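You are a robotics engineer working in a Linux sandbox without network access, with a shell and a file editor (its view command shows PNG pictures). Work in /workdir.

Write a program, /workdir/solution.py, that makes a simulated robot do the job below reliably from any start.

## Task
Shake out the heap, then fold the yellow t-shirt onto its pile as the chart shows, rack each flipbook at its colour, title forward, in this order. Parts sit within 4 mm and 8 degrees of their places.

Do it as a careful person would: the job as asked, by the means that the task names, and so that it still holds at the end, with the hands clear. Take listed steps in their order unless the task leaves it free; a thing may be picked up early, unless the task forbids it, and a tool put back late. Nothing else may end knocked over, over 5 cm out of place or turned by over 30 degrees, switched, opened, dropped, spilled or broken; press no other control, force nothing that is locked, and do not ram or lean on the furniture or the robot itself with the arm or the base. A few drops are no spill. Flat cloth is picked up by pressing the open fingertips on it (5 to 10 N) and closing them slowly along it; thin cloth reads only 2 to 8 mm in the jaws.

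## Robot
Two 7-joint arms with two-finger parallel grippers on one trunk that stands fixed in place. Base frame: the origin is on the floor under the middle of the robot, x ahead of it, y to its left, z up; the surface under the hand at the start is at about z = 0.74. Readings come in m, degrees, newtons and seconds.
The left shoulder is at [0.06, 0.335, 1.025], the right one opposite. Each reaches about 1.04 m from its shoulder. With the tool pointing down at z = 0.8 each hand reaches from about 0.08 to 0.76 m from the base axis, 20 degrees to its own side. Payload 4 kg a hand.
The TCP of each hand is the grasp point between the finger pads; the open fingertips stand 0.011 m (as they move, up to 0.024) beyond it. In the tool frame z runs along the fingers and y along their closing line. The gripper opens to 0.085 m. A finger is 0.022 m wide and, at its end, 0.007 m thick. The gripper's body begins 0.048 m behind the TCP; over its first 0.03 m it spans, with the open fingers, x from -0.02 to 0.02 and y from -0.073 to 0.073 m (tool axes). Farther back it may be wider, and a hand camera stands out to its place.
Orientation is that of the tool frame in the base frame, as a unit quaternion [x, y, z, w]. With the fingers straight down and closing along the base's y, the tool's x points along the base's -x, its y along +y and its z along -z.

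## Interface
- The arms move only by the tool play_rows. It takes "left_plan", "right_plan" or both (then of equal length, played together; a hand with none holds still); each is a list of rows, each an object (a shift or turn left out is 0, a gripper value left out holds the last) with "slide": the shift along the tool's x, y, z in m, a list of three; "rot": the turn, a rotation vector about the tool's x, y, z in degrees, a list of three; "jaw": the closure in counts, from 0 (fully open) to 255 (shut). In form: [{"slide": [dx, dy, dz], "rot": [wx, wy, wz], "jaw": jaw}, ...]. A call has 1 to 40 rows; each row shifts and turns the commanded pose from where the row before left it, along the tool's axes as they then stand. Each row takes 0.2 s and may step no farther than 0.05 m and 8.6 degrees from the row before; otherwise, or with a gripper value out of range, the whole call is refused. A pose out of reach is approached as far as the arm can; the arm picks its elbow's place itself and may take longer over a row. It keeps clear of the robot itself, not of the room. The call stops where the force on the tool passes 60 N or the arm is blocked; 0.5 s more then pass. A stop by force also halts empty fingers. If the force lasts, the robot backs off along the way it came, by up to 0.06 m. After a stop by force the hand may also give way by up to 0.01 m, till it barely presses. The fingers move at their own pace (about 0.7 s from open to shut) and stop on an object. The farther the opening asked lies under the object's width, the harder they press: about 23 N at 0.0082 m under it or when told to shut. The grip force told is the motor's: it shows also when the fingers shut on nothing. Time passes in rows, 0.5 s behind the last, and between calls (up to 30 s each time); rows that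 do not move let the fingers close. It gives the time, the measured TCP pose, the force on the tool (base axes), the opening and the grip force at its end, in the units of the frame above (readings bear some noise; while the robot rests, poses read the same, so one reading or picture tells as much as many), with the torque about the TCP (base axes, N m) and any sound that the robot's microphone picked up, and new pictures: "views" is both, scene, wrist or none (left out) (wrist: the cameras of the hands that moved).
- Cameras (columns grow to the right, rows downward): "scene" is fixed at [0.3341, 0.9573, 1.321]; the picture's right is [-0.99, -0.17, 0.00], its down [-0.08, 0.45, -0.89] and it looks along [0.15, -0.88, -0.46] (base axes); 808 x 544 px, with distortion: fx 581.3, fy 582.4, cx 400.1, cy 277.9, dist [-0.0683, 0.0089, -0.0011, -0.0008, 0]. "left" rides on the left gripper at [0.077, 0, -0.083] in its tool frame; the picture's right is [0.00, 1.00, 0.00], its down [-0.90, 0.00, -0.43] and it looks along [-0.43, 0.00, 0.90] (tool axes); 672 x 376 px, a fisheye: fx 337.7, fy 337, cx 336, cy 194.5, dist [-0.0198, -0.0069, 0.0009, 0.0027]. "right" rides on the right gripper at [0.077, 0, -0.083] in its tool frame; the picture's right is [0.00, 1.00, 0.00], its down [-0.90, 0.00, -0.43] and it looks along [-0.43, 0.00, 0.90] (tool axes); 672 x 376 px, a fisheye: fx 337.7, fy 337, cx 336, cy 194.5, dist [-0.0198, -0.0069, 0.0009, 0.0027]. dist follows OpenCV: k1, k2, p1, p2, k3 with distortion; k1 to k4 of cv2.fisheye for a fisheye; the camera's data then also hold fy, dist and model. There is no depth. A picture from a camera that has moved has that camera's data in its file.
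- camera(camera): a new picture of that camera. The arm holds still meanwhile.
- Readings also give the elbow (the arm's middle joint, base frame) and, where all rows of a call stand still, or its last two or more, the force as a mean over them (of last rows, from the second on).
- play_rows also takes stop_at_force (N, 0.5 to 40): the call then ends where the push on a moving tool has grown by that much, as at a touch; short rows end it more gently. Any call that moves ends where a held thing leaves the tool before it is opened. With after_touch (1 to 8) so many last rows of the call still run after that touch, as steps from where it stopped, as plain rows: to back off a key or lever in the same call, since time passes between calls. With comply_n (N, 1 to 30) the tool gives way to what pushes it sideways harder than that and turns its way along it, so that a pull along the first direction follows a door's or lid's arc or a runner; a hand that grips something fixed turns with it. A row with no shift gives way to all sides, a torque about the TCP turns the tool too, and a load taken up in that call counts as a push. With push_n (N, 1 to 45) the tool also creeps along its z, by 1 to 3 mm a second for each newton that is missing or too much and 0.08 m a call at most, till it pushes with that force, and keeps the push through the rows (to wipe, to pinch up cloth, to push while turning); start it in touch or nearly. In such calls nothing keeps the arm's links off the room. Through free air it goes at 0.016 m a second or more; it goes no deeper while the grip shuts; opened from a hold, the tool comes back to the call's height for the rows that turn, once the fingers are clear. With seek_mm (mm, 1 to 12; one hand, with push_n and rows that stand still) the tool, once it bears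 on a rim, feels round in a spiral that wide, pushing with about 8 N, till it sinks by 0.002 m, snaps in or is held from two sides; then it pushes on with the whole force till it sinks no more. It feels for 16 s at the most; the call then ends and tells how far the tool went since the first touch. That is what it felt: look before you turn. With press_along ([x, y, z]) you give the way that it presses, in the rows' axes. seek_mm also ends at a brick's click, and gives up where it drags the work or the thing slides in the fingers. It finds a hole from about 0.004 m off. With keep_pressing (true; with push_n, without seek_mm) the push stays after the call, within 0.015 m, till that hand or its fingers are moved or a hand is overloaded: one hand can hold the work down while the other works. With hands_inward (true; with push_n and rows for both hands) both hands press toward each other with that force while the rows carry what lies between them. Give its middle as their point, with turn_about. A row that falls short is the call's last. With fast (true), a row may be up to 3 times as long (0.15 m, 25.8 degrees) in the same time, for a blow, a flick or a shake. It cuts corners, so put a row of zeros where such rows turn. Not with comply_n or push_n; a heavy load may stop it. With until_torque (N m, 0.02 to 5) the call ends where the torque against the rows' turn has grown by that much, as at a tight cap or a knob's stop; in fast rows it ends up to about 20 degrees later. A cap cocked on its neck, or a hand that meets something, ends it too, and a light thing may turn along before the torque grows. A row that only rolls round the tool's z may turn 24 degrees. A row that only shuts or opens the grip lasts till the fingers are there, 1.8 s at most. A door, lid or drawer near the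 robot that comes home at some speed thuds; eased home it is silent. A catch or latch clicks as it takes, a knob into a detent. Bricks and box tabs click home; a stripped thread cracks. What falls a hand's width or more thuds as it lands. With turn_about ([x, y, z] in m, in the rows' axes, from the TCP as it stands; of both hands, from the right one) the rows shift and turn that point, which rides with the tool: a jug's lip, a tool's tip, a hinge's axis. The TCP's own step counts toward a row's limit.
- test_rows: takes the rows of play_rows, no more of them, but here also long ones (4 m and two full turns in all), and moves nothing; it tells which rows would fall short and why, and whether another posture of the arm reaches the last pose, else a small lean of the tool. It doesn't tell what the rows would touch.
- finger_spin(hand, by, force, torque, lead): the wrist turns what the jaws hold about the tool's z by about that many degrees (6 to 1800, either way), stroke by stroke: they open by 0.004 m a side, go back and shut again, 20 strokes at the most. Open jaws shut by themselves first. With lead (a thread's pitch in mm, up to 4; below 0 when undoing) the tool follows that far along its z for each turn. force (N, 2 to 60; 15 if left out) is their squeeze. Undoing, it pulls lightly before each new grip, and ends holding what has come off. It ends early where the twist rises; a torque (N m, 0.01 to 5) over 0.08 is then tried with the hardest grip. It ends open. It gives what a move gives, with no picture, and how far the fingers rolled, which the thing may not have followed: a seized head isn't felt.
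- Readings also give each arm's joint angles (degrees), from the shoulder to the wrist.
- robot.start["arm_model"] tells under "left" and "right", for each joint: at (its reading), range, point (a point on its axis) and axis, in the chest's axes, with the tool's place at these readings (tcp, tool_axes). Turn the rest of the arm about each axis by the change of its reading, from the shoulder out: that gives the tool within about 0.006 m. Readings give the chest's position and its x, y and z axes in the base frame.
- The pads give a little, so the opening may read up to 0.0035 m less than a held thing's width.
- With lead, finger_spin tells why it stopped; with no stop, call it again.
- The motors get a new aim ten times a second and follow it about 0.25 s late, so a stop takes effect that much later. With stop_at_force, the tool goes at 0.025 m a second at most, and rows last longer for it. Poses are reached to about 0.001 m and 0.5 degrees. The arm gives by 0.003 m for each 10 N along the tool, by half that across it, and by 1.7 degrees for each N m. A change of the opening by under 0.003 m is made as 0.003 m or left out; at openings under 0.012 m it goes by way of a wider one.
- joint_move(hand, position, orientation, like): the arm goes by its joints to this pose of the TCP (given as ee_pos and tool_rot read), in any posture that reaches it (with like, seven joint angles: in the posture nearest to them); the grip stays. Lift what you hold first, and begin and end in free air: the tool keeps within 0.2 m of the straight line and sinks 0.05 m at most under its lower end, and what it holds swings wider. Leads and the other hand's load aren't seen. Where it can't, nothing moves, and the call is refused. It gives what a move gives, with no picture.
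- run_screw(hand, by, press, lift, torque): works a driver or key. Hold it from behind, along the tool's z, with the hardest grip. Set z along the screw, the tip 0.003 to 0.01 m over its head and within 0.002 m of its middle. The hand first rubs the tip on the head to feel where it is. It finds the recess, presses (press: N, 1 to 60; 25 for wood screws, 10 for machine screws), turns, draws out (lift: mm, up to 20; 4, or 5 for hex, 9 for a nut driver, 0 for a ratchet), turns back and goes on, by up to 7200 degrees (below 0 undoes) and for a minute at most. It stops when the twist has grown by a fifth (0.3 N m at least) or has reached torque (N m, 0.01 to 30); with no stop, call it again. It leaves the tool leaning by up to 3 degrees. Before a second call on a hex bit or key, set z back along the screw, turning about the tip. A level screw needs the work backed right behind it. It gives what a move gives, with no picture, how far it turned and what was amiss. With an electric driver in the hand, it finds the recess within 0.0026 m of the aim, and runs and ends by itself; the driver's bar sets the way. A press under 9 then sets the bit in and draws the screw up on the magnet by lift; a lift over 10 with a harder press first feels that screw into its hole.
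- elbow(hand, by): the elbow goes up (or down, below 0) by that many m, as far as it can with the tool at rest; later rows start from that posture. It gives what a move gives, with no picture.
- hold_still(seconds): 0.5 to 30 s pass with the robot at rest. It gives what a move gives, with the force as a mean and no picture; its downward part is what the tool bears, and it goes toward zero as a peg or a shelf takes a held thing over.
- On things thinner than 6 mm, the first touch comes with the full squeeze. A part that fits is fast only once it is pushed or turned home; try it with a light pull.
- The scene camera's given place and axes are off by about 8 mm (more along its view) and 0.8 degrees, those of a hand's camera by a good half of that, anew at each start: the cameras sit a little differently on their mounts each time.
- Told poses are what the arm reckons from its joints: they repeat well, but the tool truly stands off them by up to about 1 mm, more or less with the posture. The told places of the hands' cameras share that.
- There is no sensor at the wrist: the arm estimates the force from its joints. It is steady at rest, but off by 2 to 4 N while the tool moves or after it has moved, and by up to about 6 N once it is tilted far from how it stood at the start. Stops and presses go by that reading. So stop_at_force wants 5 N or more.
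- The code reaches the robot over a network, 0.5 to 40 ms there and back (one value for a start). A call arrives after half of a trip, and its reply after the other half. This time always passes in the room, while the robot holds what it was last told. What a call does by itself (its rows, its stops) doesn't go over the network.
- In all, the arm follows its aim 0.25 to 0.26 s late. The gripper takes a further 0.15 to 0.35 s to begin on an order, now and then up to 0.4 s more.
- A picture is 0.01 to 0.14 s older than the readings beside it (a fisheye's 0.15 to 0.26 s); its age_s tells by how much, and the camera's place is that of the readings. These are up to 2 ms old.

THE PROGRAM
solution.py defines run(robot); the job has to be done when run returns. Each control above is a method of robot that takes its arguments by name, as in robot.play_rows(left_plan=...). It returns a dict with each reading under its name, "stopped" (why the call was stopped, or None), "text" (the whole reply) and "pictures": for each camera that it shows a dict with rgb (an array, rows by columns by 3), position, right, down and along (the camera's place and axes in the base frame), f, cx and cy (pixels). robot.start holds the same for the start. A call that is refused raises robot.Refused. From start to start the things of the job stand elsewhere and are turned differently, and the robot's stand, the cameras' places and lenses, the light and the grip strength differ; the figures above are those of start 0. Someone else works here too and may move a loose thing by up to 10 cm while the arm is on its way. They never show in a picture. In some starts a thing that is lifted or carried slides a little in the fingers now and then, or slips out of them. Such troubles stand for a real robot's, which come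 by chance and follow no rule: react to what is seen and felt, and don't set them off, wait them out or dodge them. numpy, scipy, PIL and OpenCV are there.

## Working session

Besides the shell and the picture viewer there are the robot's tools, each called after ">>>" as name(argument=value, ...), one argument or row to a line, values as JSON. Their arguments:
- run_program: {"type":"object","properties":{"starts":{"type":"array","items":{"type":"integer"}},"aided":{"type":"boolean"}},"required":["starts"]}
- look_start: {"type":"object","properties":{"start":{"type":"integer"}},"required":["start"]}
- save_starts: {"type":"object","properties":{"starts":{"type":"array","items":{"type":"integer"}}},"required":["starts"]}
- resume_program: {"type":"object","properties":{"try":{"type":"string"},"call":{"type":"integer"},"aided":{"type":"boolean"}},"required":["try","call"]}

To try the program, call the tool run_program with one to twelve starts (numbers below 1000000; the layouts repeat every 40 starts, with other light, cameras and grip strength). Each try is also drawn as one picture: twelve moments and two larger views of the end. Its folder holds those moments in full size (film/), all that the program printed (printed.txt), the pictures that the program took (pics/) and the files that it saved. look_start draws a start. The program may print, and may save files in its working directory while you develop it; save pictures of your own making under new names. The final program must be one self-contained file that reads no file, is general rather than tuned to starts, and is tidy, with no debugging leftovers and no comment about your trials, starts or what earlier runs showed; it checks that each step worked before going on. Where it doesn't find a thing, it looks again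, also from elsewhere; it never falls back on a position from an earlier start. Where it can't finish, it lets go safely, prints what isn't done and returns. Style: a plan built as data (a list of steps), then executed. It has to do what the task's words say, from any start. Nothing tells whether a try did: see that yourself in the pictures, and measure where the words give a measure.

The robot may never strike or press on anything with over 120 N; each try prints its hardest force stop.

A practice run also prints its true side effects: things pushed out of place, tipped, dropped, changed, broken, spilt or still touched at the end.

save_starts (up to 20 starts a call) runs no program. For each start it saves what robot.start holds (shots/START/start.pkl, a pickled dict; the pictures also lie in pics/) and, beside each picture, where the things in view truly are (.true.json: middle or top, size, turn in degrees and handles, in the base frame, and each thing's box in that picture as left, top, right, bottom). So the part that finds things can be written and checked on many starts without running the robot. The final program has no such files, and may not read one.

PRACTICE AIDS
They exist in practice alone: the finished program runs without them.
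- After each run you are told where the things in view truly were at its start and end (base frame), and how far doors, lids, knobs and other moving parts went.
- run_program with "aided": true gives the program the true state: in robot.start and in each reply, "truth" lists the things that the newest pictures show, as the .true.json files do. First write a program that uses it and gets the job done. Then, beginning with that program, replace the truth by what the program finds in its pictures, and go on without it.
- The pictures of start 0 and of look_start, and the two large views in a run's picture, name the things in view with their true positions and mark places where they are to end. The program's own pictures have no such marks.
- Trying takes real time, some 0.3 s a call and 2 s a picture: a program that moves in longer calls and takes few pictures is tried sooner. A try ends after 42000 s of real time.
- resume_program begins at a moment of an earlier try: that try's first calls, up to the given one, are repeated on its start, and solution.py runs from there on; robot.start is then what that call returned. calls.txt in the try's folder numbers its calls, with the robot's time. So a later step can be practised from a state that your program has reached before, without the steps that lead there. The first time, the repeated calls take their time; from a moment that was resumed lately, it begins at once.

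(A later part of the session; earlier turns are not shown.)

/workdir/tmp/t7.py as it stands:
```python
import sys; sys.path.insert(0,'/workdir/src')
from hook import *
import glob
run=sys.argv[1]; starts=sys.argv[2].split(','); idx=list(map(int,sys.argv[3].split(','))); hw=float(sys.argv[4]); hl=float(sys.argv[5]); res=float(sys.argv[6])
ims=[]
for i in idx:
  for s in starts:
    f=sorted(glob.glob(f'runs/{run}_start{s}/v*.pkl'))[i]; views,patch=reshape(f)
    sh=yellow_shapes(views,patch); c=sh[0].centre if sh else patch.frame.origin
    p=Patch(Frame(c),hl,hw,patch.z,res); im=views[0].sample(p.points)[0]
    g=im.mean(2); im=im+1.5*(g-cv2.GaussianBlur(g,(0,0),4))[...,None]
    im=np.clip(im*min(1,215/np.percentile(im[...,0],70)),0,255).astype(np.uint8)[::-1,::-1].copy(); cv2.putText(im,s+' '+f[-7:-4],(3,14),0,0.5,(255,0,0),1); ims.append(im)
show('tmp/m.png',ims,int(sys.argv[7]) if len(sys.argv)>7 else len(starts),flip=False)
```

>>> run_program(
  starts=[39,31,37,24,13,7,28,2,19,0,3,22],
  aided=true,
)

```text
start 39: the program ran to its end; ended at 613 s after 312 calls; force stops 0; side effects: none; picture: runs/024_start39/film.png
truly, at the start (base frame, m): yellow t-shirt middle [0.721, -0.231, 0.774], its own corners (two of the hem, then the upper outer ends) [[0.791, -0.231, 0.742], [0.735, -0.231, 0.741], [0.693, -0.137, 0.741], [0.781, -0.313, 0.745]], the middle of its top edge [0.63, -0.226, 0.742], 21% lying open; pocket flipbook middle [0.315, 0.363, 0.801], turned -90.0 degrees; pocket flipbook middle [0.37, 0.447, 0.801], turned -90.0 degrees; pocket flipbook middle [0.26, 0.363, 0.801], turned -90.0 degrees; pocket flipbook middle [0.37, 0.363, 0.801], turned -90.0 degrees; pocket flipbook middle [0.26, 0.447, 0.801], turned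 -90.0 degrees; pocket flipbook middle [0.315, 0.447, 0.801], turned -90.0 degrees; sales rack middle [0.483, 0.405, 0.781], turned -90.0 degrees; sales rack board middle [0.395, 0.405, 0.75], turned -90.0 degrees; folded yellow t-shirt middle [0.365, -0.252, 0.78], turned -83.0 degrees; folded yellow t-shirt middle [0.377, -0.243, 0.759], turned -86.0 degrees; shirt pile board middle [0.37, -0.247, 0.744], turned -85.0 degrees
truly, at the end (base frame, m): yellow t-shirt middle [0.304, -0.298, 0.799], its own corners (two of the hem, then the upper outer ends) [[0.326, -0.236, 0.794], [0.384, -0.276, 0.792], [0.366, -0.287, 0.811], [0.257, -0.223, 0.798]], the middle of its top edge [0.327, -0.201, 0.792], 23% lying open; pocket flipbook middle [0.446, 0.444, 0.809], turned -90.0 degrees; pocket flipbook middle [0.447, 0.368, 0.809], turned -90.0 degrees; pocket flipbook middle [0.49, 0.444, 0.829], turned -90.0 degrees; pocket flipbook middle [0.491, 0.367, 0.829], turned -90.0 degrees; pocket flipbook middle [0.534, 0.444, 0.849], turned -91.0 degrees; pocket flipbook middle [0.535, 0.368, 0.849], turned -90.0 degrees; folded yellow t-shirt middle [0.365, -0.252, 0.78], turned -83.0 degrees; sales rack middle [0.483, 0.406, 0.781], turned -90.0 degrees; folded yellow t-shirt middle [0.376, -0.243, 0.759], turned -86.0 degrees; shirt pile board middle [0.37, -0.247, 0.744], turned -85.0 degrees; sales rack board middle [0.395, 0.405, 0.75], turned -90.0 degrees

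start 31: the program ran to its end; ended at 529 s after 319 calls; force stops 0; side effects: none; picture: runs/024_start31/film.png
truly, at the start (base frame, m): yellow t-shirt middle [0.935, -0.409, 0.774], its own corners (two of the hem, then the upper outer ends) [[1.003, -0.419, 0.742], [0.948, -0.41, 0.741], [0.922, -0.312, 0.741], [0.981, -0.499, 0.745]], the middle of its top edge [0.846, -0.39, 0.742], 21% lying open; pocket flipbook middle [0.515, 0.213, 0.801], turned -90.0 degrees; pocket flipbook middle [0.57, 0.297, 0.801], turned -90.0 degrees; pocket flipbook middle [0.46, 0.213, 0.801], turned -90.0 degrees; pocket flipbook middle [0.57, 0.213, 0.801], turned -90.0 degrees; pocket flipbook middle [0.46, 0.297, 0.801], turned -90.0 degrees; pocket flipbook middle [0.515, 0.297, 0.801], turned -90.0 degrees; sales rack board middle [0.595, 0.255, 0.75], turned -90.0 degrees; sales rack middle [0.683, 0.255, 0.781], turned -90.0 degrees; folded yellow t-shirt middle [0.583, -0.5, 0.78], turned -92.0 degrees; folded yellow t-shirt middle [0.593, -0.498, 0.759], turned -94.0 degrees
truly, at the end (base frame, m): yellow t-shirt middle [0.572, -0.087, 0.758], its own corners (two of the hem, then the upper outer ends) [[0.523, -0.016, 0.77], [0.502, 0.1, 0.742], [0.55, 0.101, 0.751], [0.553, -0.286, 0.753]], the middle of its top edge [0.533, -0.11, 0.759], 32% lying open; pocket flipbook middle [0.515, 0.213, 0.801], turned -90.0 degrees; pocket flipbook middle [0.57, 0.297, 0.801], turned -90.0 degrees; pocket flipbook middle [0.46, 0.213, 0.801], turned -90.0 degrees; pocket flipbook middle [0.57, 0.213, 0.801], turned -90.0 degrees; pocket flipbook middle [0.46, 0.297, 0.801], turned -90.0 degrees; pocket flipbook middle [0.515, 0.297, 0.801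], turned -90.0 degrees; sales rack middle [0.683, 0.255, 0.781], turned -90.0 degrees; sales rack board middle [0.595, 0.255, 0.75], turned -90.0 degrees

start 37: the program ran to its end; ended at 489 s after 259 calls; force stops 0; side effects: none; picture: runs/024_start37/film.png
truly, at the start (base frame, m): yellow t-shirt middle [0.724, 0.074, 0.774], its own corners (two of the hem, then the upper outer ends) [[0.79, 0.093, 0.742], [0.736, 0.078, 0.741], [0.671, 0.157, 0.741], [0.803, 0.012, 0.745]], the middle of its top edge [0.634, 0.054, 0.742], 21% lying open; pocket flipbook middle [0.315, 0.663, 0.801], turned -90.0 degrees; pocket flipbook middle [0.37, 0.747, 0.801], turned -90.0 degrees; pocket flipbook middle [0.26, 0.663, 0.801], turned -90.0 degrees; pocket flipbook middle [0.37, 0.663, 0.801], turned -90.0 degrees; pocket flipbook middle [0.26, 0.747, 0.801], turned -90.0 degrees; pocket flipbook middle [0.315, 0.747, 0.801], turned -90.0 degrees; folded yellow t-shirt middle [0.37, 0.005, 0.78], turned -91.0 degrees; folded yellow t-shirt middle [0.38, 0.007, 0.759], turned -93.0 degrees; sales rack board middle [0.395, 0.705, 0.75], turned -90.0 degrees; sales rack middle [0.483, 0.705, 0.781], turned -90.0 degrees; shirt pile board middle [0.376, 0.01, 0.744], turned -92.0 degrees
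truly, at the end (base frame, m): yellow t-shirt middle [0.359, 0.325, 0.752], its own corners (two of the hem, then the upper outer ends) [[0.568, 0.374, 0.742], [0.388, 0.261, 0.741], [0.273, 0.225, 0.76], [0.292, 0.55, 0.762]], the middle of its top edge [0.43, 0.34, 0.759], 42% lying open; pocket flipbook middle [0.315, 0.663, 0.801], turned -90.0 degrees; pocket flipbook middle [0.37, 0.747, 0.801], turned -90.0 degrees; pocket flipbook middle [0.26, 0.663, 0.801], turned -90.0 degrees; pocket flipbook middle [0.37, 0.663, 0.801], turned -90.0 degrees; pocket flipbook middle [0.26, 0.747, 0.801], turned -90.0 degrees; pocket flipbook middle [0.315, 0.747, 0.801], turned -90.0 degrees; folded yellow t-shirt middle [0.37, 0.005, 0.78], turned -91.0 degrees; sales rack middle [0.483, 0.705, 0.781], turned -90.0 degrees; folded yellow t-shirt middle [0.38, 0.007, 0.759], turned -93.0 degrees; sales rack board middle [0.395, 0.705, 0.75], turned -90.0 degrees; shirt pile board middle [0.376, 0.01, 0.744], turned -92.0 degrees

start 24: the program ran to its end; ended at 487 s after 223 calls; force stops 0; side effects: shirt pile was pushed out of place; picture: runs/024_start24/film.png
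truly, at the start (base frame, m): yellow t-shirt middle [0.697, -0.028, 0.774], its own corners (two of the hem, then the upper outer ends) [[0.764, -0.01, 0.742], [0.71, -0.024, 0.741], [0.646, 0.056, 0.741], [0.776, -0.092, 0.745]], the middle of its top edge [0.608, -0.046, 0.742], 21% lying open; pocket flipbook middle [0.315, 0.563, 0.801], turned -90.0 degrees; pocket flipbook middle [0.37, 0.647, 0.801], turned -90.0 degrees; pocket flipbook middle [0.26, 0.563, 0.801], turned -90.0 degrees; pocket flipbook middle [0.37, 0.563, 0.801], turned -90.0 degrees; pocket flipbook middle [0.26, 0.647, 0.801], turned -90.0 degrees; pocket flipbook middle [0.315, 0.647, 0.801], turned -90.0 degrees; sales rack middle [0.483, 0.605, 0.781], turned -90.0 degrees; sales rack board middle [0.395, 0.605, 0.75], turned -90.0 degrees; folded yellow t-shirt middle [0.355, -0.078, 0.78], turned -91.0 degrees; folded yellow t-shirt middle [0.365, -0.076, 0.759], turned -93.0 degrees; shirt pile board middle [0.361, -0.073, 0.744], turned -92.0 degrees
truly, at the end (base frame, m): yellow t-shirt middle [0.269, -0.197, 0.794], its own corners (two of the hem, then the upper outer ends) [[0.274, -0.149, 0.805], [0.339, -0.18, 0.792], [0.335, -0.205, 0.79], [0.205, -0.109, 0.824]], the middle of its top edge [0.395, -0.192, 0.788], 24% lying open; pocket flipbook middle [0.315, 0.563, 0.801], turned -90.0 degrees; pocket flipbook middle [0.37, 0.647, 0.801], turned -90.0 degrees; pocket flipbook middle [0.26, 0.563, 0.801], turned -90.0 degrees; pocket flipbook middle [0.37, 0.563, 0.801], turned -90.0 degrees; pocket flipbook middle [0.26, 0.647, 0.801], turned -90.0 degrees; pocket flipbook middle [0.315, 0.647, 0.801], turned -90.0 degrees; folded yellow t-shirt middle [0.312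, -0.108, 0.78], turned -61.0 degrees; folded yellow t-shirt middle [0.319, -0.103, 0.759], turned -64.0 degrees; shirt pile board middle [0.361, -0.073, 0.744], turned -92.0 degrees; sales rack middle [0.483, 0.605, 0.781], turned -90.0 degrees; sales rack board middle [0.395, 0.605, 0.75], turned -90.0 degrees

start 13: the program ran to its end; ended at 454 s after 218 calls; force stops 0; side effects: none; picture: runs/024_start13/film.png
truly, at the start (base frame, m): yellow t-shirt middle [0.819, -0.384, 0.774], its own corners (two of the hem, then the upper outer ends) [[0.883, -0.408, 0.742], [0.831, -0.388, 0.741], [0.826, -0.286, 0.741], [0.845, -0.481, 0.745]], the middle of its top edge [0.735, -0.346, 0.742], 21% lying open; pocket flipbook middle [0.415, 0.263, 0.801], turned -90.0 degrees; pocket flipbook middle [0.47, 0.347, 0.801], turned -90.0 degrees; pocket flipbook middle [0.36, 0.263, 0.801], turned -90.0 degrees; pocket flipbook middle [0.47, 0.263, 0.801], turned -90.0 degrees; pocket flipbook middle [0.36, 0.347, 0.801], turned -90.0 degrees; pocket flipbook middle [0.415, 0.347, 0.801], turned -90.0 degrees; sales rack middle [0.583, 0.305, 0.781], turned -90.0 degrees; sales rack board middle [0.495, 0.305, 0.75], turned -90.0 degrees
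truly, at the end (base frame, m): yellow t-shirt middle [0.525, -0.48, 0.802], its own corners (two of the hem, then the upper outer ends) [[0.564, -0.373, 0.793], [0.567, -0.455, 0.792], [0.552, -0.542, 0.805], [0.576, -0.41, 0.808]], the middle of its top edge [0.606, -0.471, 0.792], 28% lying open; pocket flipbook middle [0.415, 0.263, 0.801], turned -90.0 degrees; pocket flipbook middle [0.47, 0.347, 0.801], turned -90.0 degrees; pocket flipbook middle [0.36, 0.263, 0.801], turned -90.0 degrees; pocket flipbook middle [0.47, 0.263, 0.801], turned -90.0 degrees; pocket flipbook middle [0.36, 0.347, 0.801], turned -90.0 degrees; pocket flipbook middle [0.415, 0.347, 0.801], turned -90.0 degrees; folded yellow t-shirt middle [0.508, -0.447, 0.78], turned -92.0 degrees; folded yellow t-shirt middle [0.517, -0.446, 0.759], turned -94.0 degrees; shirt pile board middle [0.513, -0.442, 0.744], turned -93.0 degrees; sales rack middle [0.583, 0.305, 0.781], turned -90.0 degrees; sales rack board middle [0.495, 0.305, 0.75], turned -90.0 degrees

start 7: the program ran to its end; ended at 473 s after 218 calls; force stops 0; side effects: none; picture: runs/024_start7/film.png
truly, at the start (base frame, m): yellow t-shirt middle [0.723, -0.424, 0.774], its own corners (two of the hem, then the upper outer ends) [[0.79, -0.439, 0.742], [0.736, -0.426, 0.741], [0.716, -0.326, 0.741], [0.763, -0.517, 0.745]], the middle of its top edge [0.635, -0.399, 0.742], 21% lying open; pocket flipbook middle [0.365, 0.213, 0.801], turned -90.0 degrees; pocket flipbook middle [0.42, 0.297, 0.801], turned -90.0 degrees; pocket flipbook middle [0.31, 0.213, 0.801], turned -90.0 degrees; pocket flipbook middle [0.42, 0.213, 0.801], turned -90.0 degrees; pocket flipbook middle [0.31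, 0.297, 0.801], turned -90.0 degrees; pocket flipbook middle [0.365, 0.297, 0.801], turned -90.0 degrees; sales rack middle [0.533, 0.255, 0.781], turned -90.0 degrees; sales rack board middle [0.445, 0.255, 0.75], turned -90.0 degrees; folded yellow t-shirt middle [0.418, -0.429, 0.78], turned -85.0 degrees; folded yellow t-shirt middle [0.43, -0.422, 0.759], turned -88.0 degrees; shirt pile board middle [0.423, -0.424, 0.744], turned -87.0 degrees
truly, at the end (base frame, m): yellow t-shirt middle [0.537, -0.527, 0.782], its own corners (two of the hem, then the upper outer ends) [[0.561, -0.414, 0.781], [0.59, -0.453, 0.758], [0.524, -0.587, 0.741], [0.511, -0.545, 0.754]], the middle of its top edge [0.603, -0.431, 0.763], 18% lying open; pocket flipbook middle [0.365, 0.213, 0.801], turned -90.0 degrees; pocket flipbook middle [0.42, 0.297, 0.801], turned -90.0 degrees; pocket flipbook middle [0.31, 0.213, 0.801], turned -90.0 degrees; pocket flipbook middle [0.42, 0.213, 0.801], turned -90.0 degrees; pocket flipbook middle [0.31, 0.297, 0.801], turned -90.0 degrees; pocket flipbook middle [0.365, 0.297, 0.801], turned -90.0 degrees; folded yellow t-shirt middle [0.418, -0.426, 0.78], turned -86.0 degrees; folded yellow t-shirt middle [0.43, -0.419, 0.759], turned -88.0 degrees; shirt pile board middle [0.423, -0.424, 0.744], turned -87.0 degrees; sales rack middle [0.533, 0.255, 0.781], turned -90.0 degrees; sales rack board middle [0.445, 0.255, 0.75], turned -90.0 degrees

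start 28: the program ran to its end; ended at 442 s after 218 calls; force stops 0; side effects: shirt pile was pushed out of place; picture: runs/024_start28/film.png
truly, at the start (base frame, m): yellow t-shirt middle [0.846, -0.267, 0.774], its own corners (two of the hem, then the upper outer ends) [[0.913, -0.283, 0.742], [0.859, -0.27, 0.741], [0.84, -0.17, 0.741], [0.885, -0.361, 0.745]], the middle of its top edge [0.758, -0.241, 0.742], 21% lying open; pocket flipbook middle [0.465, 0.313, 0.801], turned -90.0 degrees; pocket flipbook middle [0.52, 0.397, 0.801], turned -90.0 degrees; pocket flipbook middle [0.41, 0.313, 0.801], turned -90.0 degrees; pocket flipbook middle [0.52, 0.313, 0.801], turned -90.0 degrees; pocket flipbook middle [0.41, 0.397, 0.801], turned -90.0 degrees; pocket flipbook middle [0.465, 0.397, 0.801], turned -90.0 degrees; sales rack board middle [0.545, 0.355, 0.75], turned -90.0 degrees; folded yellow t-shirt middle [0.551, -0.296, 0.78], turned -92.0 degrees; sales rack middle [0.633, 0.355, 0.781], turned -90.0 degrees; folded yellow t-shirt middle [0.561, -0.296, 0.759], turned -95.0 degrees; shirt pile board middle [0.556, -0.292, 0.744], turned -94.0 degrees
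truly, at the end (base frame, m): yellow t-shirt middle [0.509, -0.363, 0.794], its own corners (two of the hem, then the upper outer ends) [[0.562, -0.308, 0.804], [0.582, -0.342, 0.808], [0.558, -0.388, 0.754], [0.498, -0.295, 0.812]], the middle of its top edge [0.599, -0.322, 0.8], 26% lying open; pocket flipbook middle [0.465, 0.313, 0.801], turned -90.0 degrees; pocket flipbook middle [0.52, 0.397, 0.801], turned -90.0 degrees; pocket flipbook middle [0.41, 0.313, 0.801], turned -90.0 degrees; pocket flipbook middle [0.52, 0.313, 0.801], turned -90.0 degrees; pocket flipbook middle [0.41, 0.397, 0.801], turned -90.0 degrees; pocket flipbook middle [0.465, 0.397, 0.801], turned -90.0 degrees; folded yellow t-shirt middle [0.488, -0.305, 0.78], turned -80.0 degrees; folded yellow t-shirt middle [0.499, -0.293, 0.759], turned -83.0 degrees; shirt pile board middle [0.556, -0.292, 0.744], turned -94.0 degrees; sales rack middle [0.633, 0.355, 0.781], turned -90.0 degrees; sales rack board middle [0.545, 0.355, 0.75], turned -90.0 degrees

start 2: the program ran to its end; ended at 427 s after 226 calls; force stops 0; side effects: none; picture: runs/024_start2/film.png
truly, at the start (base frame, m): yellow t-shirt middle [0.696, -0.458, 0.774], its own corners (two of the hem, then the upper outer ends) [[0.765, -0.451, 0.742], [0.709, -0.456, 0.741], [0.659, -0.367, 0.741], [0.763, -0.533, 0.745]], the middle of its top edge [0.605, -0.461, 0.742], 21% lying open; pocket flipbook middle [0.315, 0.163, 0.801], turned -90.0 degrees; pocket flipbook middle [0.37, 0.247, 0.801], turned -90.0 degrees; pocket flipbook middle [0.26, 0.163, 0.801], turned -90.0 degrees; pocket flipbook middle [0.37, 0.163, 0.801], turned -90.0 degrees; pocket flipbook middle [0.26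, 0.247, 0.801], turned -90.0 degrees; pocket flipbook middle [0.315, 0.247, 0.801], turned -90.0 degrees; sales rack middle [0.483, 0.205, 0.781], turned -90.0 degrees; sales rack board middle [0.395, 0.205, 0.75], turned -90.0 degrees; folded yellow t-shirt middle [0.36, -0.539, 0.78], turned -90.0 degrees; folded yellow t-shirt middle [0.37, -0.536, 0.759], turned -93.0 degrees; shirt pile board middle [0.365, -0.534, 0.744], turned -92.0 degrees
truly, at the end (base frame, m): yellow t-shirt middle [0.381, -0.199, 0.751], its own corners (two of the hem, then the upper outer ends) [[0.318, 0.044, 0.746], [0.5, -0.177, 0.752], [0.298, -0.315, 0.766], [0.565, -0.131, 0.745]], the middle of its top edge [0.417, -0.273, 0.742], 48% lying open; pocket flipbook middle [0.315, 0.163, 0.801], turned -90.0 degrees; pocket flipbook middle [0.37, 0.247, 0.801], turned -90.0 degrees; pocket flipbook middle [0.26, 0.163, 0.801], turned -90.0 degrees; pocket flipbook middle [0.37, 0.163, 0.801], turned -90.0 degrees; pocket flipbook middle [0.26, 0.247, 0.801], turned -90.0 degrees; pocket flipbook middle [0.315, 0.247, 0.801], turned -90.0 degrees; sales rack middle [0.483, 0.205, 0.781], turned -90.0 degrees; sales rack board middle [0.395, 0.205, 0.75], turned -90.0 degrees; folded yellow t-shirt middle [0.36, -0.539, 0.78], turned -90.0 degrees

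start 19: the program ran to its end; ended at 508 s after 293 calls; force stops 0; side effects: none; picture: runs/024_start19/film.png
truly, at the start (base frame, m): yellow t-shirt middle [0.85, -0.476, 0.774], its own corners (two of the hem, then the upper outer ends) [[0.919, -0.485, 0.742], [0.863, -0.477, 0.741], [0.834, -0.379, 0.741], [0.899, -0.565, 0.745]], the middle of its top edge [0.76, -0.459, 0.742], 21% lying open; pocket flipbook middle [0.465, 0.163, 0.801], turned -90.0 degrees; pocket flipbook middle [0.52, 0.247, 0.801], turned -90.0 degrees; pocket flipbook middle [0.41, 0.163, 0.801], turned -90.0 degrees; pocket flipbook middle [0.52, 0.163, 0.801], turned -90.0 degrees; pocket flipbook middle [0.41, 0.247, 0.801], turned -90.0 degrees; pocket flipbook middle [0.465, 0.247, 0.801], turned -90.0 degrees; sales rack board middle [0.545, 0.205, 0.75], turned -90.0 degrees; sales rack middle [0.633, 0.205, 0.781], turned -90.0 degrees
truly, at the end (base frame, m): yellow t-shirt middle [0.565, -0.15, 0.75], its own corners (two of the hem, then the upper outer ends) [[0.745, -0.311, 0.742], [0.747, -0.011, 0.751], [0.458, 0.052, 0.741], [0.474, -0.355, 0.764]], the middle of its top edge [0.583, -0.135, 0.755], 60% lying open; pocket flipbook middle [0.465, 0.163, 0.801], turned -90.0 degrees; pocket flipbook middle [0.52, 0.247, 0.801], turned -90.0 degrees; pocket flipbook middle [0.41, 0.163, 0.801], turned -90.0 degrees; pocket flipbook middle [0.52, 0.163, 0.801], turned -90.0 degrees; pocket flipbook middle [0.41, 0.247, 0.801], turned -90.0 degrees; pocket flipbook middle [0.465, 0.247, 0.801], turned -90.0 degrees; sales rack middle [0.633, 0.205, 0.781], turned -90.0 degrees; sales rack board middle [0.545, 0.205, 0.75], turned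 -90.0 degrees; folded yellow t-shirt middle [0.536, -0.508, 0.78], turned -96.0 degrees; folded yellow t-shirt middle [0.546, -0.511, 0.759], turned -99.0 degrees

start 0: the program ran to its end; ended at 530 s after 283 calls; force stops 0; side effects: none; picture: runs/024_start0/film.png
truly, at the start (base frame, m): yellow t-shirt middle [0.77, -0.256, 0.774], its own corners (two of the hem, then the upper outer ends) [[0.838, -0.246, 0.742], [0.783, -0.253, 0.741], [0.729, -0.167, 0.741], [0.841, -0.328, 0.745]], the middle of its top edge [0.679, -0.264, 0.742], 21% lying open; pocket flipbook middle [0.415, 0.363, 0.801], turned -90.0 degrees; pocket flipbook middle [0.47, 0.447, 0.801], turned -90.0 degrees; pocket flipbook middle [0.36, 0.363, 0.801], turned -90.0 degrees; pocket flipbook middle [0.47, 0.363, 0.801], turned -90.0 degrees; pocket flipbook middle [0.36, 0.447, 0.801], turned -90.0 degrees; pocket flipbook middle [0.415, 0.447, 0.801], turned -90.0 degrees; sales rack board middle [0.495, 0.405, 0.75], turned -90.0 degrees; sales rack middle [0.583, 0.405, 0.781], turned -90.0 degrees; folded yellow t-shirt middle [0.511, -0.302, 0.78], turned -92.0 degrees; folded yellow t-shirt middle [0.521, -0.301, 0.759], turned -94.0 degrees; shirt pile board middle [0.516, -0.298, 0.744], turned -93.0 degrees
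truly, at the end (base frame, m): yellow t-shirt middle [0.497, -0.303, 0.806], its own corners (two of the hem, then the upper outer ends) [[0.579, -0.262, 0.803], [0.595, -0.281, 0.798], [0.554, -0.356, 0.795], [0.504, -0.247, 0.806]], the middle of its top edge [0.571, -0.246, 0.821], 23% lying open; pocket flipbook middle [0.546, 0.443, 0.809], turned -90.0 degrees; pocket flipbook middle [0.546, 0.367, 0.809], turned -90.0 degrees; pocket flipbook middle [0.591, 0.443, 0.829], turned -90.0 degrees; pocket flipbook middle [0.591, 0.367, 0.829], turned -90.0 degrees; pocket flipbook middle [0.634, 0.443, 0.849], turned -90.0 degrees; pocket flipbook middle [0.635, 0.367, 0.849], turned -90.0 degrees; folded yellow t-shirt middle [0.535, -0.294, 0.78], turned -88.0 degrees; sales rack middle [0.583, 0.405, 0.781], turned -90.0 degrees; folded yellow t-shirt middle [0.545, -0.29, 0.759], turned -91.0 degrees; shirt pile board middle [0.516, -0.298, 0.744], turned -93.0 degrees; sales rack board middle [0.495, 0.405, 0.75], turned -90.0 degrees

start 3: the program ran to its end; ended at 453 s after 218 calls; force stops 0; side effects: cat shirt on the floor; picture: runs/024_start3/film.png
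truly, at the start (base frame, m): yellow t-shirt middle [0.831, -0.368, 0.774], its own corners (two of the hem, then the upper outer ends) [[0.9, -0.361, 0.742], [0.844, -0.366, 0.741], [0.794, -0.277, 0.741], [0.898, -0.444, 0.745]], the middle of its top edge [0.739, -0.371, 0.742], 21% lying open; pocket flipbook middle [0.415, 0.263, 0.801], turned -90.0 degrees; pocket flipbook middle [0.47, 0.347, 0.801], turned -90.0 degrees; pocket flipbook middle [0.36, 0.263, 0.801], turned -90.0 degrees; pocket flipbook middle [0.47, 0.263, 0.801], turned -90.0 degrees; pocket flipbook middle [0.36, 0.347, 0.801], turned -90.0 degrees; pocket flipbook middle [0.415, 0.347, 0.801], turned -90.0 degrees; sales rack board middle [0.495, 0.305, 0.75], turned -90.0 degrees; sales rack middle [0.583, 0.305, 0.781], turned -90.0 degrees; folded yellow t-shirt middle [0.461, -0.468, 0.78], turned -87.0 degrees; folded yellow t-shirt middle [0.472, -0.462, 0.759], turned -89.0 degrees; shirt pile board middle [0.466, -0.464, 0.744], turned -88.0 degrees
truly, at the end (base frame, m): yellow t-shirt middle [0.487, -0.597, 0.017], its own corners (two of the hem, then the upper outer ends) [[0.606, -0.606, 0.005], [0.542, -0.51, 0.001], [0.43, -0.634, 0.001], [0.545, -0.595, 0.001]], the middle of its top edge [0.467, -0.678, 0.037], 29% lying open; pocket flipbook middle [0.415, 0.263, 0.801], turned -90.0 degrees; pocket flipbook middle [0.47, 0.347, 0.801], turned -90.0 degrees; pocket flipbook middle [0.36, 0.263, 0.801], turned -90.0 degrees; pocket flipbook middle [0.47, 0.263, 0.801], turned -90.0 degrees; pocket flipbook middle [0.36, 0.347, 0.801], turned -90.0 degrees; pocket flipbook middle [0.415, 0.347, 0.801], turned -90.0 degrees; folded yellow t-shirt middle [0.449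, -0.46, 0.78], turned -82.0 degrees; folded yellow t-shirt middle [0.46, -0.45, 0.759], turned -84.0 degrees; shirt pile board middle [0.466, -0.464, 0.744], turned -88.0 degrees; sales rack middle [0.583, 0.305, 0.781], turned -90.0 degrees; sales rack board middle [0.495, 0.305, 0.75], turned -90.0 degrees

start 22: the program ran to its end; ended at 384 s after 190 calls; force stops 0; side effects: none; picture: runs/024_start22/film.png
truly, at the start (base frame, m): yellow t-shirt middle [0.782, -0.336, 0.774], its own corners (two of the hem, then the upper outer ends) [[0.851, -0.327, 0.742], [0.795, -0.333, 0.741], [0.743, -0.246, 0.741], [0.851, -0.41, 0.745]], the middle of its top edge [0.691, -0.342, 0.742], 21% lying open; pocket flipbook middle [0.415, 0.313, 0.801], turned -90.0 degrees; pocket flipbook middle [0.47, 0.397, 0.801], turned -90.0 degrees; pocket flipbook middle [0.36, 0.313, 0.801], turned -90.0 degrees; pocket flipbook middle [0.47, 0.313, 0.801], turned -90.0 degrees; pocket flipbook middle [0.36, 0.397, 0.801], turned -90.0 degrees; pocket flipbook middle [0.415, 0.397, 0.801], turned -90.0 degrees; sales rack board middle [0.495, 0.355, 0.75], turned -90.0 degrees; sales rack middle [0.583, 0.355, 0.781], turned -90.0 degrees; folded yellow t-shirt middle [0.484, -0.31, 0.78], turned -78.0 degrees; folded yellow t-shirt middle [0.495, -0.298, 0.759], turned -81.0 degrees; shirt pile board middle [0.488, -0.305, 0.744], turned -79.0 degrees
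truly, at the end (base frame, m): yellow t-shirt middle [0.408, -0.335, 0.798], its own corners (two of the hem, then the upper outer ends) [[0.353, -0.248, 0.75], [0.463, -0.287, 0.794], [0.46, -0.357, 0.8], [0.386, -0.279, 0.8]], the middle of its top edge [0.521, -0.282, 0.792], 26% lying open; pocket flipbook middle [0.415, 0.313, 0.801], turned -90.0 degrees; pocket flipbook middle [0.47, 0.397, 0.801], turned -90.0 degrees; pocket flipbook middle [0.36, 0.313, 0.801], turned -90.0 degrees; pocket flipbook middle [0.47, 0.313, 0.801], turned -90.0 degrees; pocket flipbook middle [0.36, 0.397, 0.801], turned -90.0 degrees; pocket flipbook middle [0.415, 0.397, 0.801], turned -90.0 degrees; folded yellow t-shirt middle [0.485, -0.31, 0.78], turned -78.0 degrees; folded yellow t-shirt middle [0.495, -0.298, 0.759], turned -81.0 degrees; shirt pile board middle [0.488, -0.305, 0.744], turned -79.0 degrees; sales rack middle [0.583, 0.355, 0.781], turned -90.0 degrees; sales rack board middle [0.495, 0.355, 0.75], turned -90.0 degrees
```

```bash
cd /workdir; for s in 39 31 37 24 13 7 28 2 19 0 3 22; do echo "=== $s"; grep -n "STEP\|Trouble\|stacked\|packet\|^edges\|UNDONE\|TimeUp\|Error\|PAT\|side grips\|REFUSED" runs/024_start$s/log.txt | grep -v "rack the book\|find the" | cut -c1-170; done
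```

```text
=== 39
83:STEP shake the shirt out and spread it face down 46
216:STEP fold the left side in 106
222:side grips [(-20.919622767088686, 8), (19.080377232911314, 22)]
255:edges 1 0.177 0.091 [0.086 0.087 0.084 0.078 0.069]
256:STEP fold the right side in 123
262:side grips [(19.080377232911314, 20), (-20.919622767088686, 15)]
295:edges -1 0.176 0.096 [0.082 0.085 0.088 0.083 0.073]
296:STEP fold the hem up 140
322:STEP turn the shirt over onto its pile 153
330:packet [0.3682 0.0738 0.    ] -2.9196227670886876 0.23316503209995437 0.17198047901044336 0.8822979187459414
366:stacked [-0.134 -0.089] [0.105 0.089]
367:STEP pat 172
402:PAT [ 1.2 -0.5  2. ]
407:PAT [-0.4 -0.4  0.3]
412:PAT [ 0.5 -0.4  1.2]
417:PAT [ 1.5 -0.3  1.3]
635:STEP check the rack 309
641:STEP take the hands clear 312
642:UNDONE []
=== 31
83:STEP shake the shirt out and spread it face down 46
216:STEP fold the left side in 106
222:side grips [(-23.118627575855122, 20), (16.881372424144878, 35)]
255:edges 1 0.179 0.091 [0.089 0.084 0.081 0.063 0.047]
256:STEP fold the right side in 123
262:side grips [(-45.406152248193166, 40), (6.881372424144877, 25)]
295:edges -1 0.187 0.098 [0.086 0.081 0.07  0.063 0.046]
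296:STEP fold the hem up 140
322:STEP turn the shirt over onto its pile 153
330:packet [ 0.5873 -0.0745  0.    ] -3.1186275758551227 0.2273426545491526 0.22642021530427747 0.6999129488883116
331:Trouble at 'turn the shirt over onto its pile': the folded shirt is not of the chart's size
336:STEP shake the shirt out and spread it face down 159
692:    try: log('UNDONE', execute(job, stepped(plan)))
698:    log('STEP', st.name, N[0]); save_job(job); st.action(job)
707:    if name == 'pinch' and time.time() - t0 > 60 * limit_min: raise TimeUp()
709:hook.TimeUp
=== 37
81:STEP shake the shirt out and spread it face down 45
544:    try: log('UNDONE', execute(job, stepped(plan)))
550:    log('STEP', st.name, N[0]); save_job(job); st.action(job)
559:    if name == 'pinch' and time.time() - t0 > 60 * limit_min: raise TimeUp()
561:hook.TimeUp
=== 24
88:STEP shake the shirt out and spread it face down 49
143:Trouble at 'shake the shirt out and spread it face down': the left hand lost the shirt
159:STEP shake the shirt out and spread it face down 83
222:STEP fold the left side in 110
228:side grips [(-22.228198394884195, 11), (33.771801605115805, 53)]
261:edges 1 0.164 0.091 [0.087 0.095 0.08  0.052 0.027]
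262:STEP fold the right side in 127
268:side grips [(35.809463465239936, 20), (-22.228198394884195, 15)]
301:edges -1 0.196 0.095 [0.081 0.088 0.08  0.067 0.047]
302:STEP fold the hem up 144
328:STEP turn the shirt over onto its pile 157
336:packet [0.3915 0.2814 0.    ] -7.228198394884196 0.2418383021630502 0.17538527705147766 0.8477214131466393
372:stacked [-0.128 -0.108] [0.119 0.086]
373:STEP pat 176
384:   REFUSED joint_move travel<shots<pat<execute<run joint_move was refused: it found no way there; nothing moved
409:PAT [-1.6  1.5  0.7]
414:PAT [-0.9  1.7  0.9]
419:PAT [-0.9  1.4  1.5]
424:PAT [-0.6  2.4  1.1]
459:UNDONE []
=== 13
83:STEP shake the shirt out and spread it face down 46
216:STEP fold the left side in 106
222:side grips [(-20.688553687248508, 20), (19.311446312751492, 19)]
255:edges 1 0.198 0.091 [0.072 0.075 0.072 0.059 0.046]
256:STEP fold the right side in 123
262:side grips [(19.311446312751492, 20), (-20.688553687248508, 35)]
295:edges -1 0.194 0.1 [0.098 0.095 0.076 0.063 0.046]
296:STEP fold the hem up 140
322:STEP turn the shirt over onto its pile 153
330:packet [ 0.4653 -0.0758  0.    ] 1.8114463127514906 0.21766224170702586 0.1673470567290824 0.8726940766120262
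366:stacked [-0.136 -0.106] [0.109 0.087]
367:STEP pat 172
402:PAT [-0.3  1.5  0.5]
407:PAT [-0.4  0.5  0.6]
412:PAT [0.  0.1 1.2]
417:PAT [0.5 0.5 1.4]
452:UNDONE []
=== 7
83:STEP shake the shirt out and spread it face down 46
216:STEP fold the left side in 106
222:side grips [(-18.94285798566812, 20), (21.05714201433188, 15)]
255:edges 1 0.191 0.091 [0.08  0.08  0.074 0.056 0.042]
256:STEP fold the right side in 123
262:side grips [(21.05714201433188, 18), (-18.94285798566812, 31)]
295:edges -1 0.187 0.1 [0.097 0.091 0.082 0.07  0.051]
296:STEP fold the hem up 140
327:STEP turn the shirt over onto its pile 153
335:packet [ 0.4137 -0.099   0.    ] 2.0571420143318786 0.21058258383466788 0.17153018827812952 0.8958710414422213
371:stacked [-0.115 -0.098] [0.106 0.085]
372:STEP pat 172
407:PAT [-0.4 -1.2  0.3]
412:PAT [-0.3 -2.6  0.3]
417:PAT [ 0.1 -1.5  1.1]
422:PAT [-0.4 -0.9 -0.5]
457:UNDONE []
=== 28
83:STEP shake the shirt out and spread it face down 46
216:STEP fold the left side in 106
222:side grips [(-20.44335643459902, 20), (19.55664356540098, 37)]
255:edges 1 0.178 0.091 [0.079 0.079 0.076 0.059 0.044]
256:STEP fold the right side in 123
262:side grips [(19.55664356540098, 20), (-20.44335643459902, 31)]
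295:edges -1 0.172 0.1 [0.093 0.093 0.086 0.079 0.068]
296:STEP fold the hem up 140
322:STEP turn the shirt over onto its pile 153
330:packet [0.503  0.0182 0.    ] 0.05664356540097826 0.2161007333334416 0.1680236446988403 0.922059204696984
366:stacked [-0.12  -0.093] [0.112 0.086]
367:STEP pat 172
402:PAT [0.3 0.8 1.7]
407:PAT [0.4 1.6 0.1]
412:PAT [1.3 1.8 1.2]
417:PAT [0.6 0.9 1.7]
452:UNDONE []
=== 2
83:STEP shake the shirt out and spread it face down 46
474:    try: log('UNDONE', execute(job, stepped(plan)))
480:    log('STEP', st.name, N[0]); save_job(job); st.action(job)
489:    if name == 'pinch' and time.time() - t0 > 60 * limit_min: raise TimeUp()
491:hook.TimeUp
=== 19
83:STEP shake the shirt out and spread it face down 46
216:STEP fold the left side in 106
222:side grips [(-20.786509623137793, 20), (19.213490376862207, 20)]
255:edges 1 0.199 0.091 [0.076 0.075 0.072 0.051 0.039]
256:STEP fold the right side in 123
262:side grips [(-52.57932532015595, 40), (9.213490376862207, 25)]
295:edges -1 0.187 0.1 [0.084 0.077 0.07  0.061 0.049]
296:STEP fold the hem up 140
338:Trouble at 'fold the hem up': the left hand lost the shirt
351:STEP shake the shirt out and spread it face down 166
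624:    try: log('UNDONE', execute(job, stepped(plan)))
630:    log('STEP', st.name, N[0]); save_job(job); st.action(job)
639:    if name == 'pinch' and time.time() - t0 > 60 * limit_min: raise TimeUp()
641:hook.TimeUp
=== 0
83:STEP shake the shirt out and spread it face down 46
216:STEP fold the left side in 106
222:side grips [(-18.226909702450186, 20), (21.773090297549814, 35)]
255:edges 1 0.18 0.091 [0.085 0.085 0.076 0.063 0.046]
256:STEP fold the right side in 123
262:side grips [(21.773090297549814, 20), (-18.226909702450186, 20)]
295:edges -1 0.183 0.097 [0.096 0.092 0.089 0.083 0.072]
296:STEP fold the hem up 140
327:STEP turn the shirt over onto its pile 153
335:packet [0.4617 0.0489 0.    ] 2.773090297549813 0.20466629169511147 0.17395543357385906 0.9257695319766996
371:stacked [-0.11  -0.084] [0.103 0.099]
372:STEP pat 172
583:STEP check the rack 280
589:STEP take the hands clear 283
590:UNDONE []
=== 3
83:STEP shake the shirt out and spread it face down 46
216:STEP fold the left side in 106
222:side grips [(-19.15716576449502, 20), (20.84283423550498, 20)]
255:edges 1 0.173 0.091 [0.086 0.085 0.076 0.063 0.051]
256:STEP fold the right side in 123
262:side grips [(20.84283423550498, 20), (-19.15716576449502, 34)]
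295:edges -1 0.18 0.097 [0.086 0.089 0.086 0.077 0.069]
296:STEP fold the hem up 140
322:STEP turn the shirt over onto its pile 153
330:packet [ 0.4679 -0.0663  0.    ] 0.3428342355049807 0.22590021743085742 0.16812863064229686 0.8967808359803839
366:stacked [-0.122 -0.106] [0.109 0.086]
367:STEP pat 172
402:PAT [1.5 0.3 0.9]
407:PAT [ 2.1 -1.3  2.2]
412:PAT [ 1.6 -0.5  1.6]
417:PAT [ 0.4 -0.3  1.9]
452:UNDONE []
=== 22
83:STEP shake the shirt out and spread it face down 46
216:STEP fold the left side in 106
222:side grips [(-21.772971627670124, 20), (18.227028372329876, 31)]
255:edges 1 0.167 0.091 [0.083 0.079 0.076 0.055 0.042]
256:STEP fold the right side in 123
262:side grips [(18.227028372329876, 20), (-21.772971627670124, 22)]
295:edges -1 0.186 0.1 [0.09  0.089 0.08  0.061 0.052]
296:STEP fold the hem up 140
327:STEP turn the shirt over onto its pile 153
335:packet [0.4691 0.0319 0.    ] -3.772971627670125 0.2137993936626853 0.17085914180605744 0.8897994223176796
371:stacked [-0.157 -0.089] [0.1   0.097]
372:STEP pat 172
403:UNDONE []
```

```bash
cd /workdir; for s in 22 3 0; do echo == $s; sed -n '/^stacked/,/PAT\|STEP rack/p' runs/024_start$s/log.txt | grep -v "^ *l \|hold_still" | cut -c1-150 | head -30; done; ls -la --time-style=full-iso runs/024_start*/log.txt runs/024_start*/job000.pkl | awk '{print $7,$9}'; python3 tmp/t7.py 024 39,24,13,7,28,0,3,22 -1 0.14 0.17 0.001 4
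```

```text
== 22
stacked [-0.157 -0.089] [0.1   0.097]
STEP pat 172
173 joint_move  travel<shots<execute<run t 326.6 real 3  
       r [ 0.4303 -0.3206  0.9998] F [-0.5, 0.4, 1.6] op 0.0852 0.0 q [-6, -6, 1, 131, -22, 27, 36]
175 camera right look<shots<execute<run t 327.6 real 2  
       TRUTH {'centre': [0.416, -0.319, 0.803], 'corners': [[0.324, -0.264, 0.778], [0.335, -0.392, 0.789], [0.545, -0.386, 0.797], [0.527, -0.229, 0.
176 joint_move  travel<shots<execute<run t 330.9 real 8  
       r [ 0.4401 -0.329   0.9206] F [-0.7, 1.2, 2.7] op 0.0852 0.1 q [-15, 8, 0, 137, -65, 20, 85]
178 camera right look<shots<execute<run t 331.9 real 2  
       TRUTH {'centre': [0.416, -0.319, 0.803], 'corners': [[0.324, -0.264, 0.778], [0.335, -0.392, 0.789], [0.545, -0.386, 0.797], [0.527, -0.229, 0.
179 joint_move  travel<shots<execute<run t 344.1 real 74  
       r [ 0.4436 -0.1776  0.8774] F [1.6, 0.1, 1.5] op 0.0852 0.1 q [59, 61, 3, 90, 49, 92, -143]
181 camera right look<shots<execute<run t 345.1 real 2  
       TRUTH {'centre': [0.416, -0.319, 0.803], 'corners': [[0.324, -0.264, 0.778], [0.335, -0.392, 0.789], [0.545, -0.386, 0.797], [0.527, -0.229, 0.
182 joint_move  travel<shots<execute<run t 359.8 real 471  
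       r [ 0.5022 -0.4437  0.8778] F [-0.6, 0.4, -1.3] op 0.0852 0.1 q [-42, 70, -2, 63, -44, 110, 134]
184 camera right look<shots<execute<run t 360.8 real 2  
       TRUTH {'centre': [0.408, -0.335, 0.798], 'corners': [[0.303, -0.326, 0.763], [0.374, -0.425, 0.797], [0.564, -0.343, 0.802], [0.446, -0.214, 0.
185 joint_move  travel<shots<execute<run t 372.2 real 65  
       r [ 0.4256 -0.2593  0.9823] F [1.0, -0.6, 1.7] op 0.0852 0.1 q [35, 3, -2, 130, 53, 42, -80]
187 camera right look<shots<execute<run t 373.2 real 2  
       TRUTH {'centre': [0.408, -0.335, 0.798], 'corners': [[0.303, -0.326, 0.763], [0.374, -0.425, 0.797], [0.564, -0.343, 0.802], [0.446, -0.214, 0.
188 joint_move  travel<shots<execute<run t 382.5 real 21  
       r [ 0.4514 -0.3768  0.9822] F [-1.0, 0.1, -0.7] op 0.0852 0.0 q [-36, 13, -2, 117, -45, 56, 91]
190 camera right look<shots<execute<run t 383.5 real 1  
       TRUTH {'centre': [0.408, -0.335, 0.798], 'corners': [[0.303, -0.326, 0.763], [0.374, -0.425, 0.797], [0.564, -0.343, 0.802], [0.446, -0.214, 0.
UNDONE []
== 3
stacked [-0.122 -0.106] [0.109 0.086]
STEP pat 172
173 joint_move  travel<shots<pat<execute<run t 319.1 real 5  
       r [ 0.4076 -0.4706  1.0002] F [1.9, -0.4, 0.9] op 0.0851 0.2 q [-28, -3, 10, 128, -35, 36, 66]
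175 camera right look<shots<pat<execute<run t 320.1 real 2  
       TRUTH {'centre': [0.442, -0.469, 0.808], 'corners': [[0.349, -0.547, 0.806], [0.544, -0.568, 0.795], [0.559, -0.399, 0.795], [0.342, -0.398, 0.
176 joint_move  travel<shots<pat<execute<run t 323.7 real 10  
       r [ 0.3976 -0.4878  0.9195] F [1.1, 2.3, -2.7] op 0.0851 0.0 q [-53, 14, 4, 138, -77, 40, 123]
178 camera right look<shots<pat<execute<run t 324.8 real 2  
       TRUTH {'centre': [0.442, -0.469, 0.808], 'corners': [[0.349, -0.547, 0.806], [0.544, -0.568, 0.795], [0.559, -0.399, 0.795], [0.342, -0.398, 0.
179 joint_move  travel<shots<pat<execute<run t 339.3 real 39  
       r [ 0.4446 -0.332   0.8784] F [0.7, -1.3, 3.5] op 0.0851 0.0 q [43, 57, 2, 106, 55, 84, -151]
181 camera right look<shots<pat<execute<run t 340.3 real 2  
       TRUTH {'centre': [0.442, -0.469, 0.808], 'corners': [[0.349, -0.547, 0.806], [0.544, -0.568, 0.795], [0.559, -0.399, 0.795], [0.342, -0.398, 0.
182 joint_move  travel<shots<pat<execute<run t 354.5 real 243  
       r [ 0.4589 -0.6039  0.8778] F [2.4, 0.3, -2.1] op 0.0851 0.0 q [-65, 82, -29, 40, -24, 117, 118]
184 camera right look<shots<pat<execute<run t 355.5 real 2  
       TRUTH {'centre': [0.487, -0.597, 0.017], 'corners': [[0.374, -0.641, 0.017], [0.503, -0.735, 0.001], [0.629, -0.552, 0.002], [0.528, -0.484, 0.
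185 joint_move  travel<shots<pat<execute<run t 365.4 real 20  
       r [ 0.4132 -0.4093  0.9824] F [0.4, 0.0, 1.1] op 0.0851 0.1 q [0, -3, -7, 136, 54, 30, -64]
187 camera right look<shots<pat<execute<run t 366.4 real 2  
       TRUTH {'centre': [0.487, -0.597, 0.017], 'corners': [[0.374, -0.641, 0.017], [0.503, -0.735, 0.001], [0.629, -0.552, 0.002], [0.528, -0.484, 0.
188 joint_move  travel<shots<pat<execute<run t 375.2 real 19  
       r [ 0.4193 -0.5307  0.9824] F [0.3, 0.9, -1.3] op 0.0851 0.1 q [-57, 20, -1, 107, -40, 65, 96]
190 camera right look<shots<pat<execute<run t 376.2 real 2  
       TRUTH {'centre': [0.487, -0.597, 0.017], 'corners': [[0.374, -0.641, 0.017], [0.503, -0.735, 0.001], [0.629, -0.552, 0.002], [0.528, -0.484, 0.
191 joint_move  travel<pat<execute<run t 380.4 real 10  
       r [ 0.376  -0.4721  0.9332] F [-0.2, -0.8, 1.3] op 0.0851 0.1 q [-24, 13, 1, 114, -1, 52, 28]
192 play_rows  follow<pat<execute<run t 382.1 real 4  
       r [ 0.3749 -0.4729  0.8331] F [1.5, 0.3, 0.9] op 0.018 0.0 q [-23, 25, 1, 122, -1, 33, 28]
== 0
stacked [-0.11  -0.084] [0.103 0.099]
STEP pat 172
173 joint_move  travel<shots<execute<run t 336.6 real 5  
       r [ 0.4554 -0.3006  1.0003] F [-2.0, -0.4, 1.5] op 0.0852 0.0 q [5, -3, -2, 127, 10, 25, -16]
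175 camera right look<shots<execute<run t 337.7 real 2  
       TRUTH {'centre': [0.497, -0.294, 0.808], 'corners': [[0.407, -0.221, 0.81], [0.41, -0.377, 0.811], [0.604, -0.374, 0.814], [0.593, -0.206, 0.79
176 joint_move  travel<shots<execute<run t 342.3 real 13  
       r [ 0.4597 -0.2945  0.9196] F [-1.9, 0.2, 1.0] op 0.0852 0.1 q [15, 9, 2, 138, 80, 10, -90]
178 camera right look<shots<execute<run t 343.4 real 2  
       TRUTH {'centre': [0.497, -0.294, 0.808], 'corners': [[0.407, -0.221, 0.81], [0.41, -0.377, 0.811], [0.604, -0.374, 0.814], [0.593, -0.206, 0.79
179 joint_move  travel<shots<execute<run t 349.0 real 16  
       r [ 0.5017 -0.1651  0.878 ] F [-1.9, -2.3, 3.6] op 0.0852 0.1 q [49, 69, 1, 65, 48, 107, -133]
181 camera right look<shots<execute<run t 350.1 real 1  
       TRUTH {'centre': [0.497, -0.294, 0.808], 'corners': [[0.407, -0.221, 0.81], [0.41, -0.377, 0.811], [0.604, -0.374, 0.814], [0.593, -0.206, 0.79
182 joint_move  travel<shots<execute<run t 364.5 real 408  
       r [ 0.497  -0.4376  0.8782] F [2.1, 2.9, -3.6] op 0.0852 0.0 q [-46, 65, 0, 79, -51, 100, 139]
184 camera right look<shots<execute<run t 365.6 real 2  
       TRUTH {'centre': [0.497, -0.303, 0.806], 'corners': [[0.377, -0.282, 0.787], [0.453, -0.402, 0.8], [0.617, -0.338, 0.814], [0.519, -0.189, 0.79
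185 joint_move  travel<shots<execute<run t 377.7 real 88  
       r [ 0.4658 -0.2403  0.9822] F [-3.1, -1.3, 0.7] op 0.0852 0.0 q [40, 13, 2, 117, 48, 52, -86]
187 camera right look<shots<execute<run t 378.7 real 2  
       TRUTH {'centre': [0.497, -0.303, 0.806], 'corners': [[0.377, -0.281, 0.786], [0.452, -0.402, 0.8], [0.617, -0.338, 0.814], [0.519, -0.189, 0.79
188 joint_move  travel<shots<execute<run t 387.9 real 27  
       r [ 0.463  -0.3611  0.9818] F [0.0, 2.9, -1.1] op 0.0852 0.1 q [-32, 8, -3, 124, -51, 44, 81]
190 camera right look<shots<execute<run t 389.0 real 2  
       TRUTH {'centre': [0.497, -0.303, 0.806], 'corners': [[0.377, -0.281, 0.786], [0.452, -0.402, 0.8], [0.617, -0.338, 0.814], [0.519, -0.189, 0.79
STEP rack the book of pocket 1 190
20:17:52.067593994 runs/024_start0/job000.pkl
21:55:26.440315340 runs/024_start0/log.txt
20:16:14.657534225 runs/024_start13/job000.pkl
21:59:25.560207496 runs/024_start13/log.txt
20:17:55.366595864 runs/024_start19/job000.pkl
22:33:37.940115326 runs/024_start19/log.txt
20:17:59.559870154 runs/024_start2/job000.pkl
22:28:17.600129712 runs/024_start2/log.txt
20:16:21.591619685 runs/024_start22/job000.pkl
21:43:47.128249640 runs/024_start22/log.txt
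20:17:55.960016027 runs/024_start24/job000.pkl
22:00:39.432204178 runs/024_start24/log.txt
20:16:20.583308041 runs/024_start28/job000.pkl
21:59:18.152207828 runs/024_start28/log.txt
20:17:47.023400865 runs/024_start3/job000.pkl
21:46:55.344826771 runs/024_start3/log.txt
20:16:20.373641952 runs/024_start31/job000.pkl
22:29:58.680125172 runs/024_start31/log.txt
20:16:20.835739832 runs/024_start37/job000.pkl
22:32:46.632117630 runs/024_start37/log.txt
20:17:49.414418299 runs/024_start39/job000.pkl
22:09:06.248171751 runs/024_start39/log.txt
20:16:20.300485269 runs/024_start7/job000.pkl
22:01:44.740201245 runs/024_start7/log.txt
```

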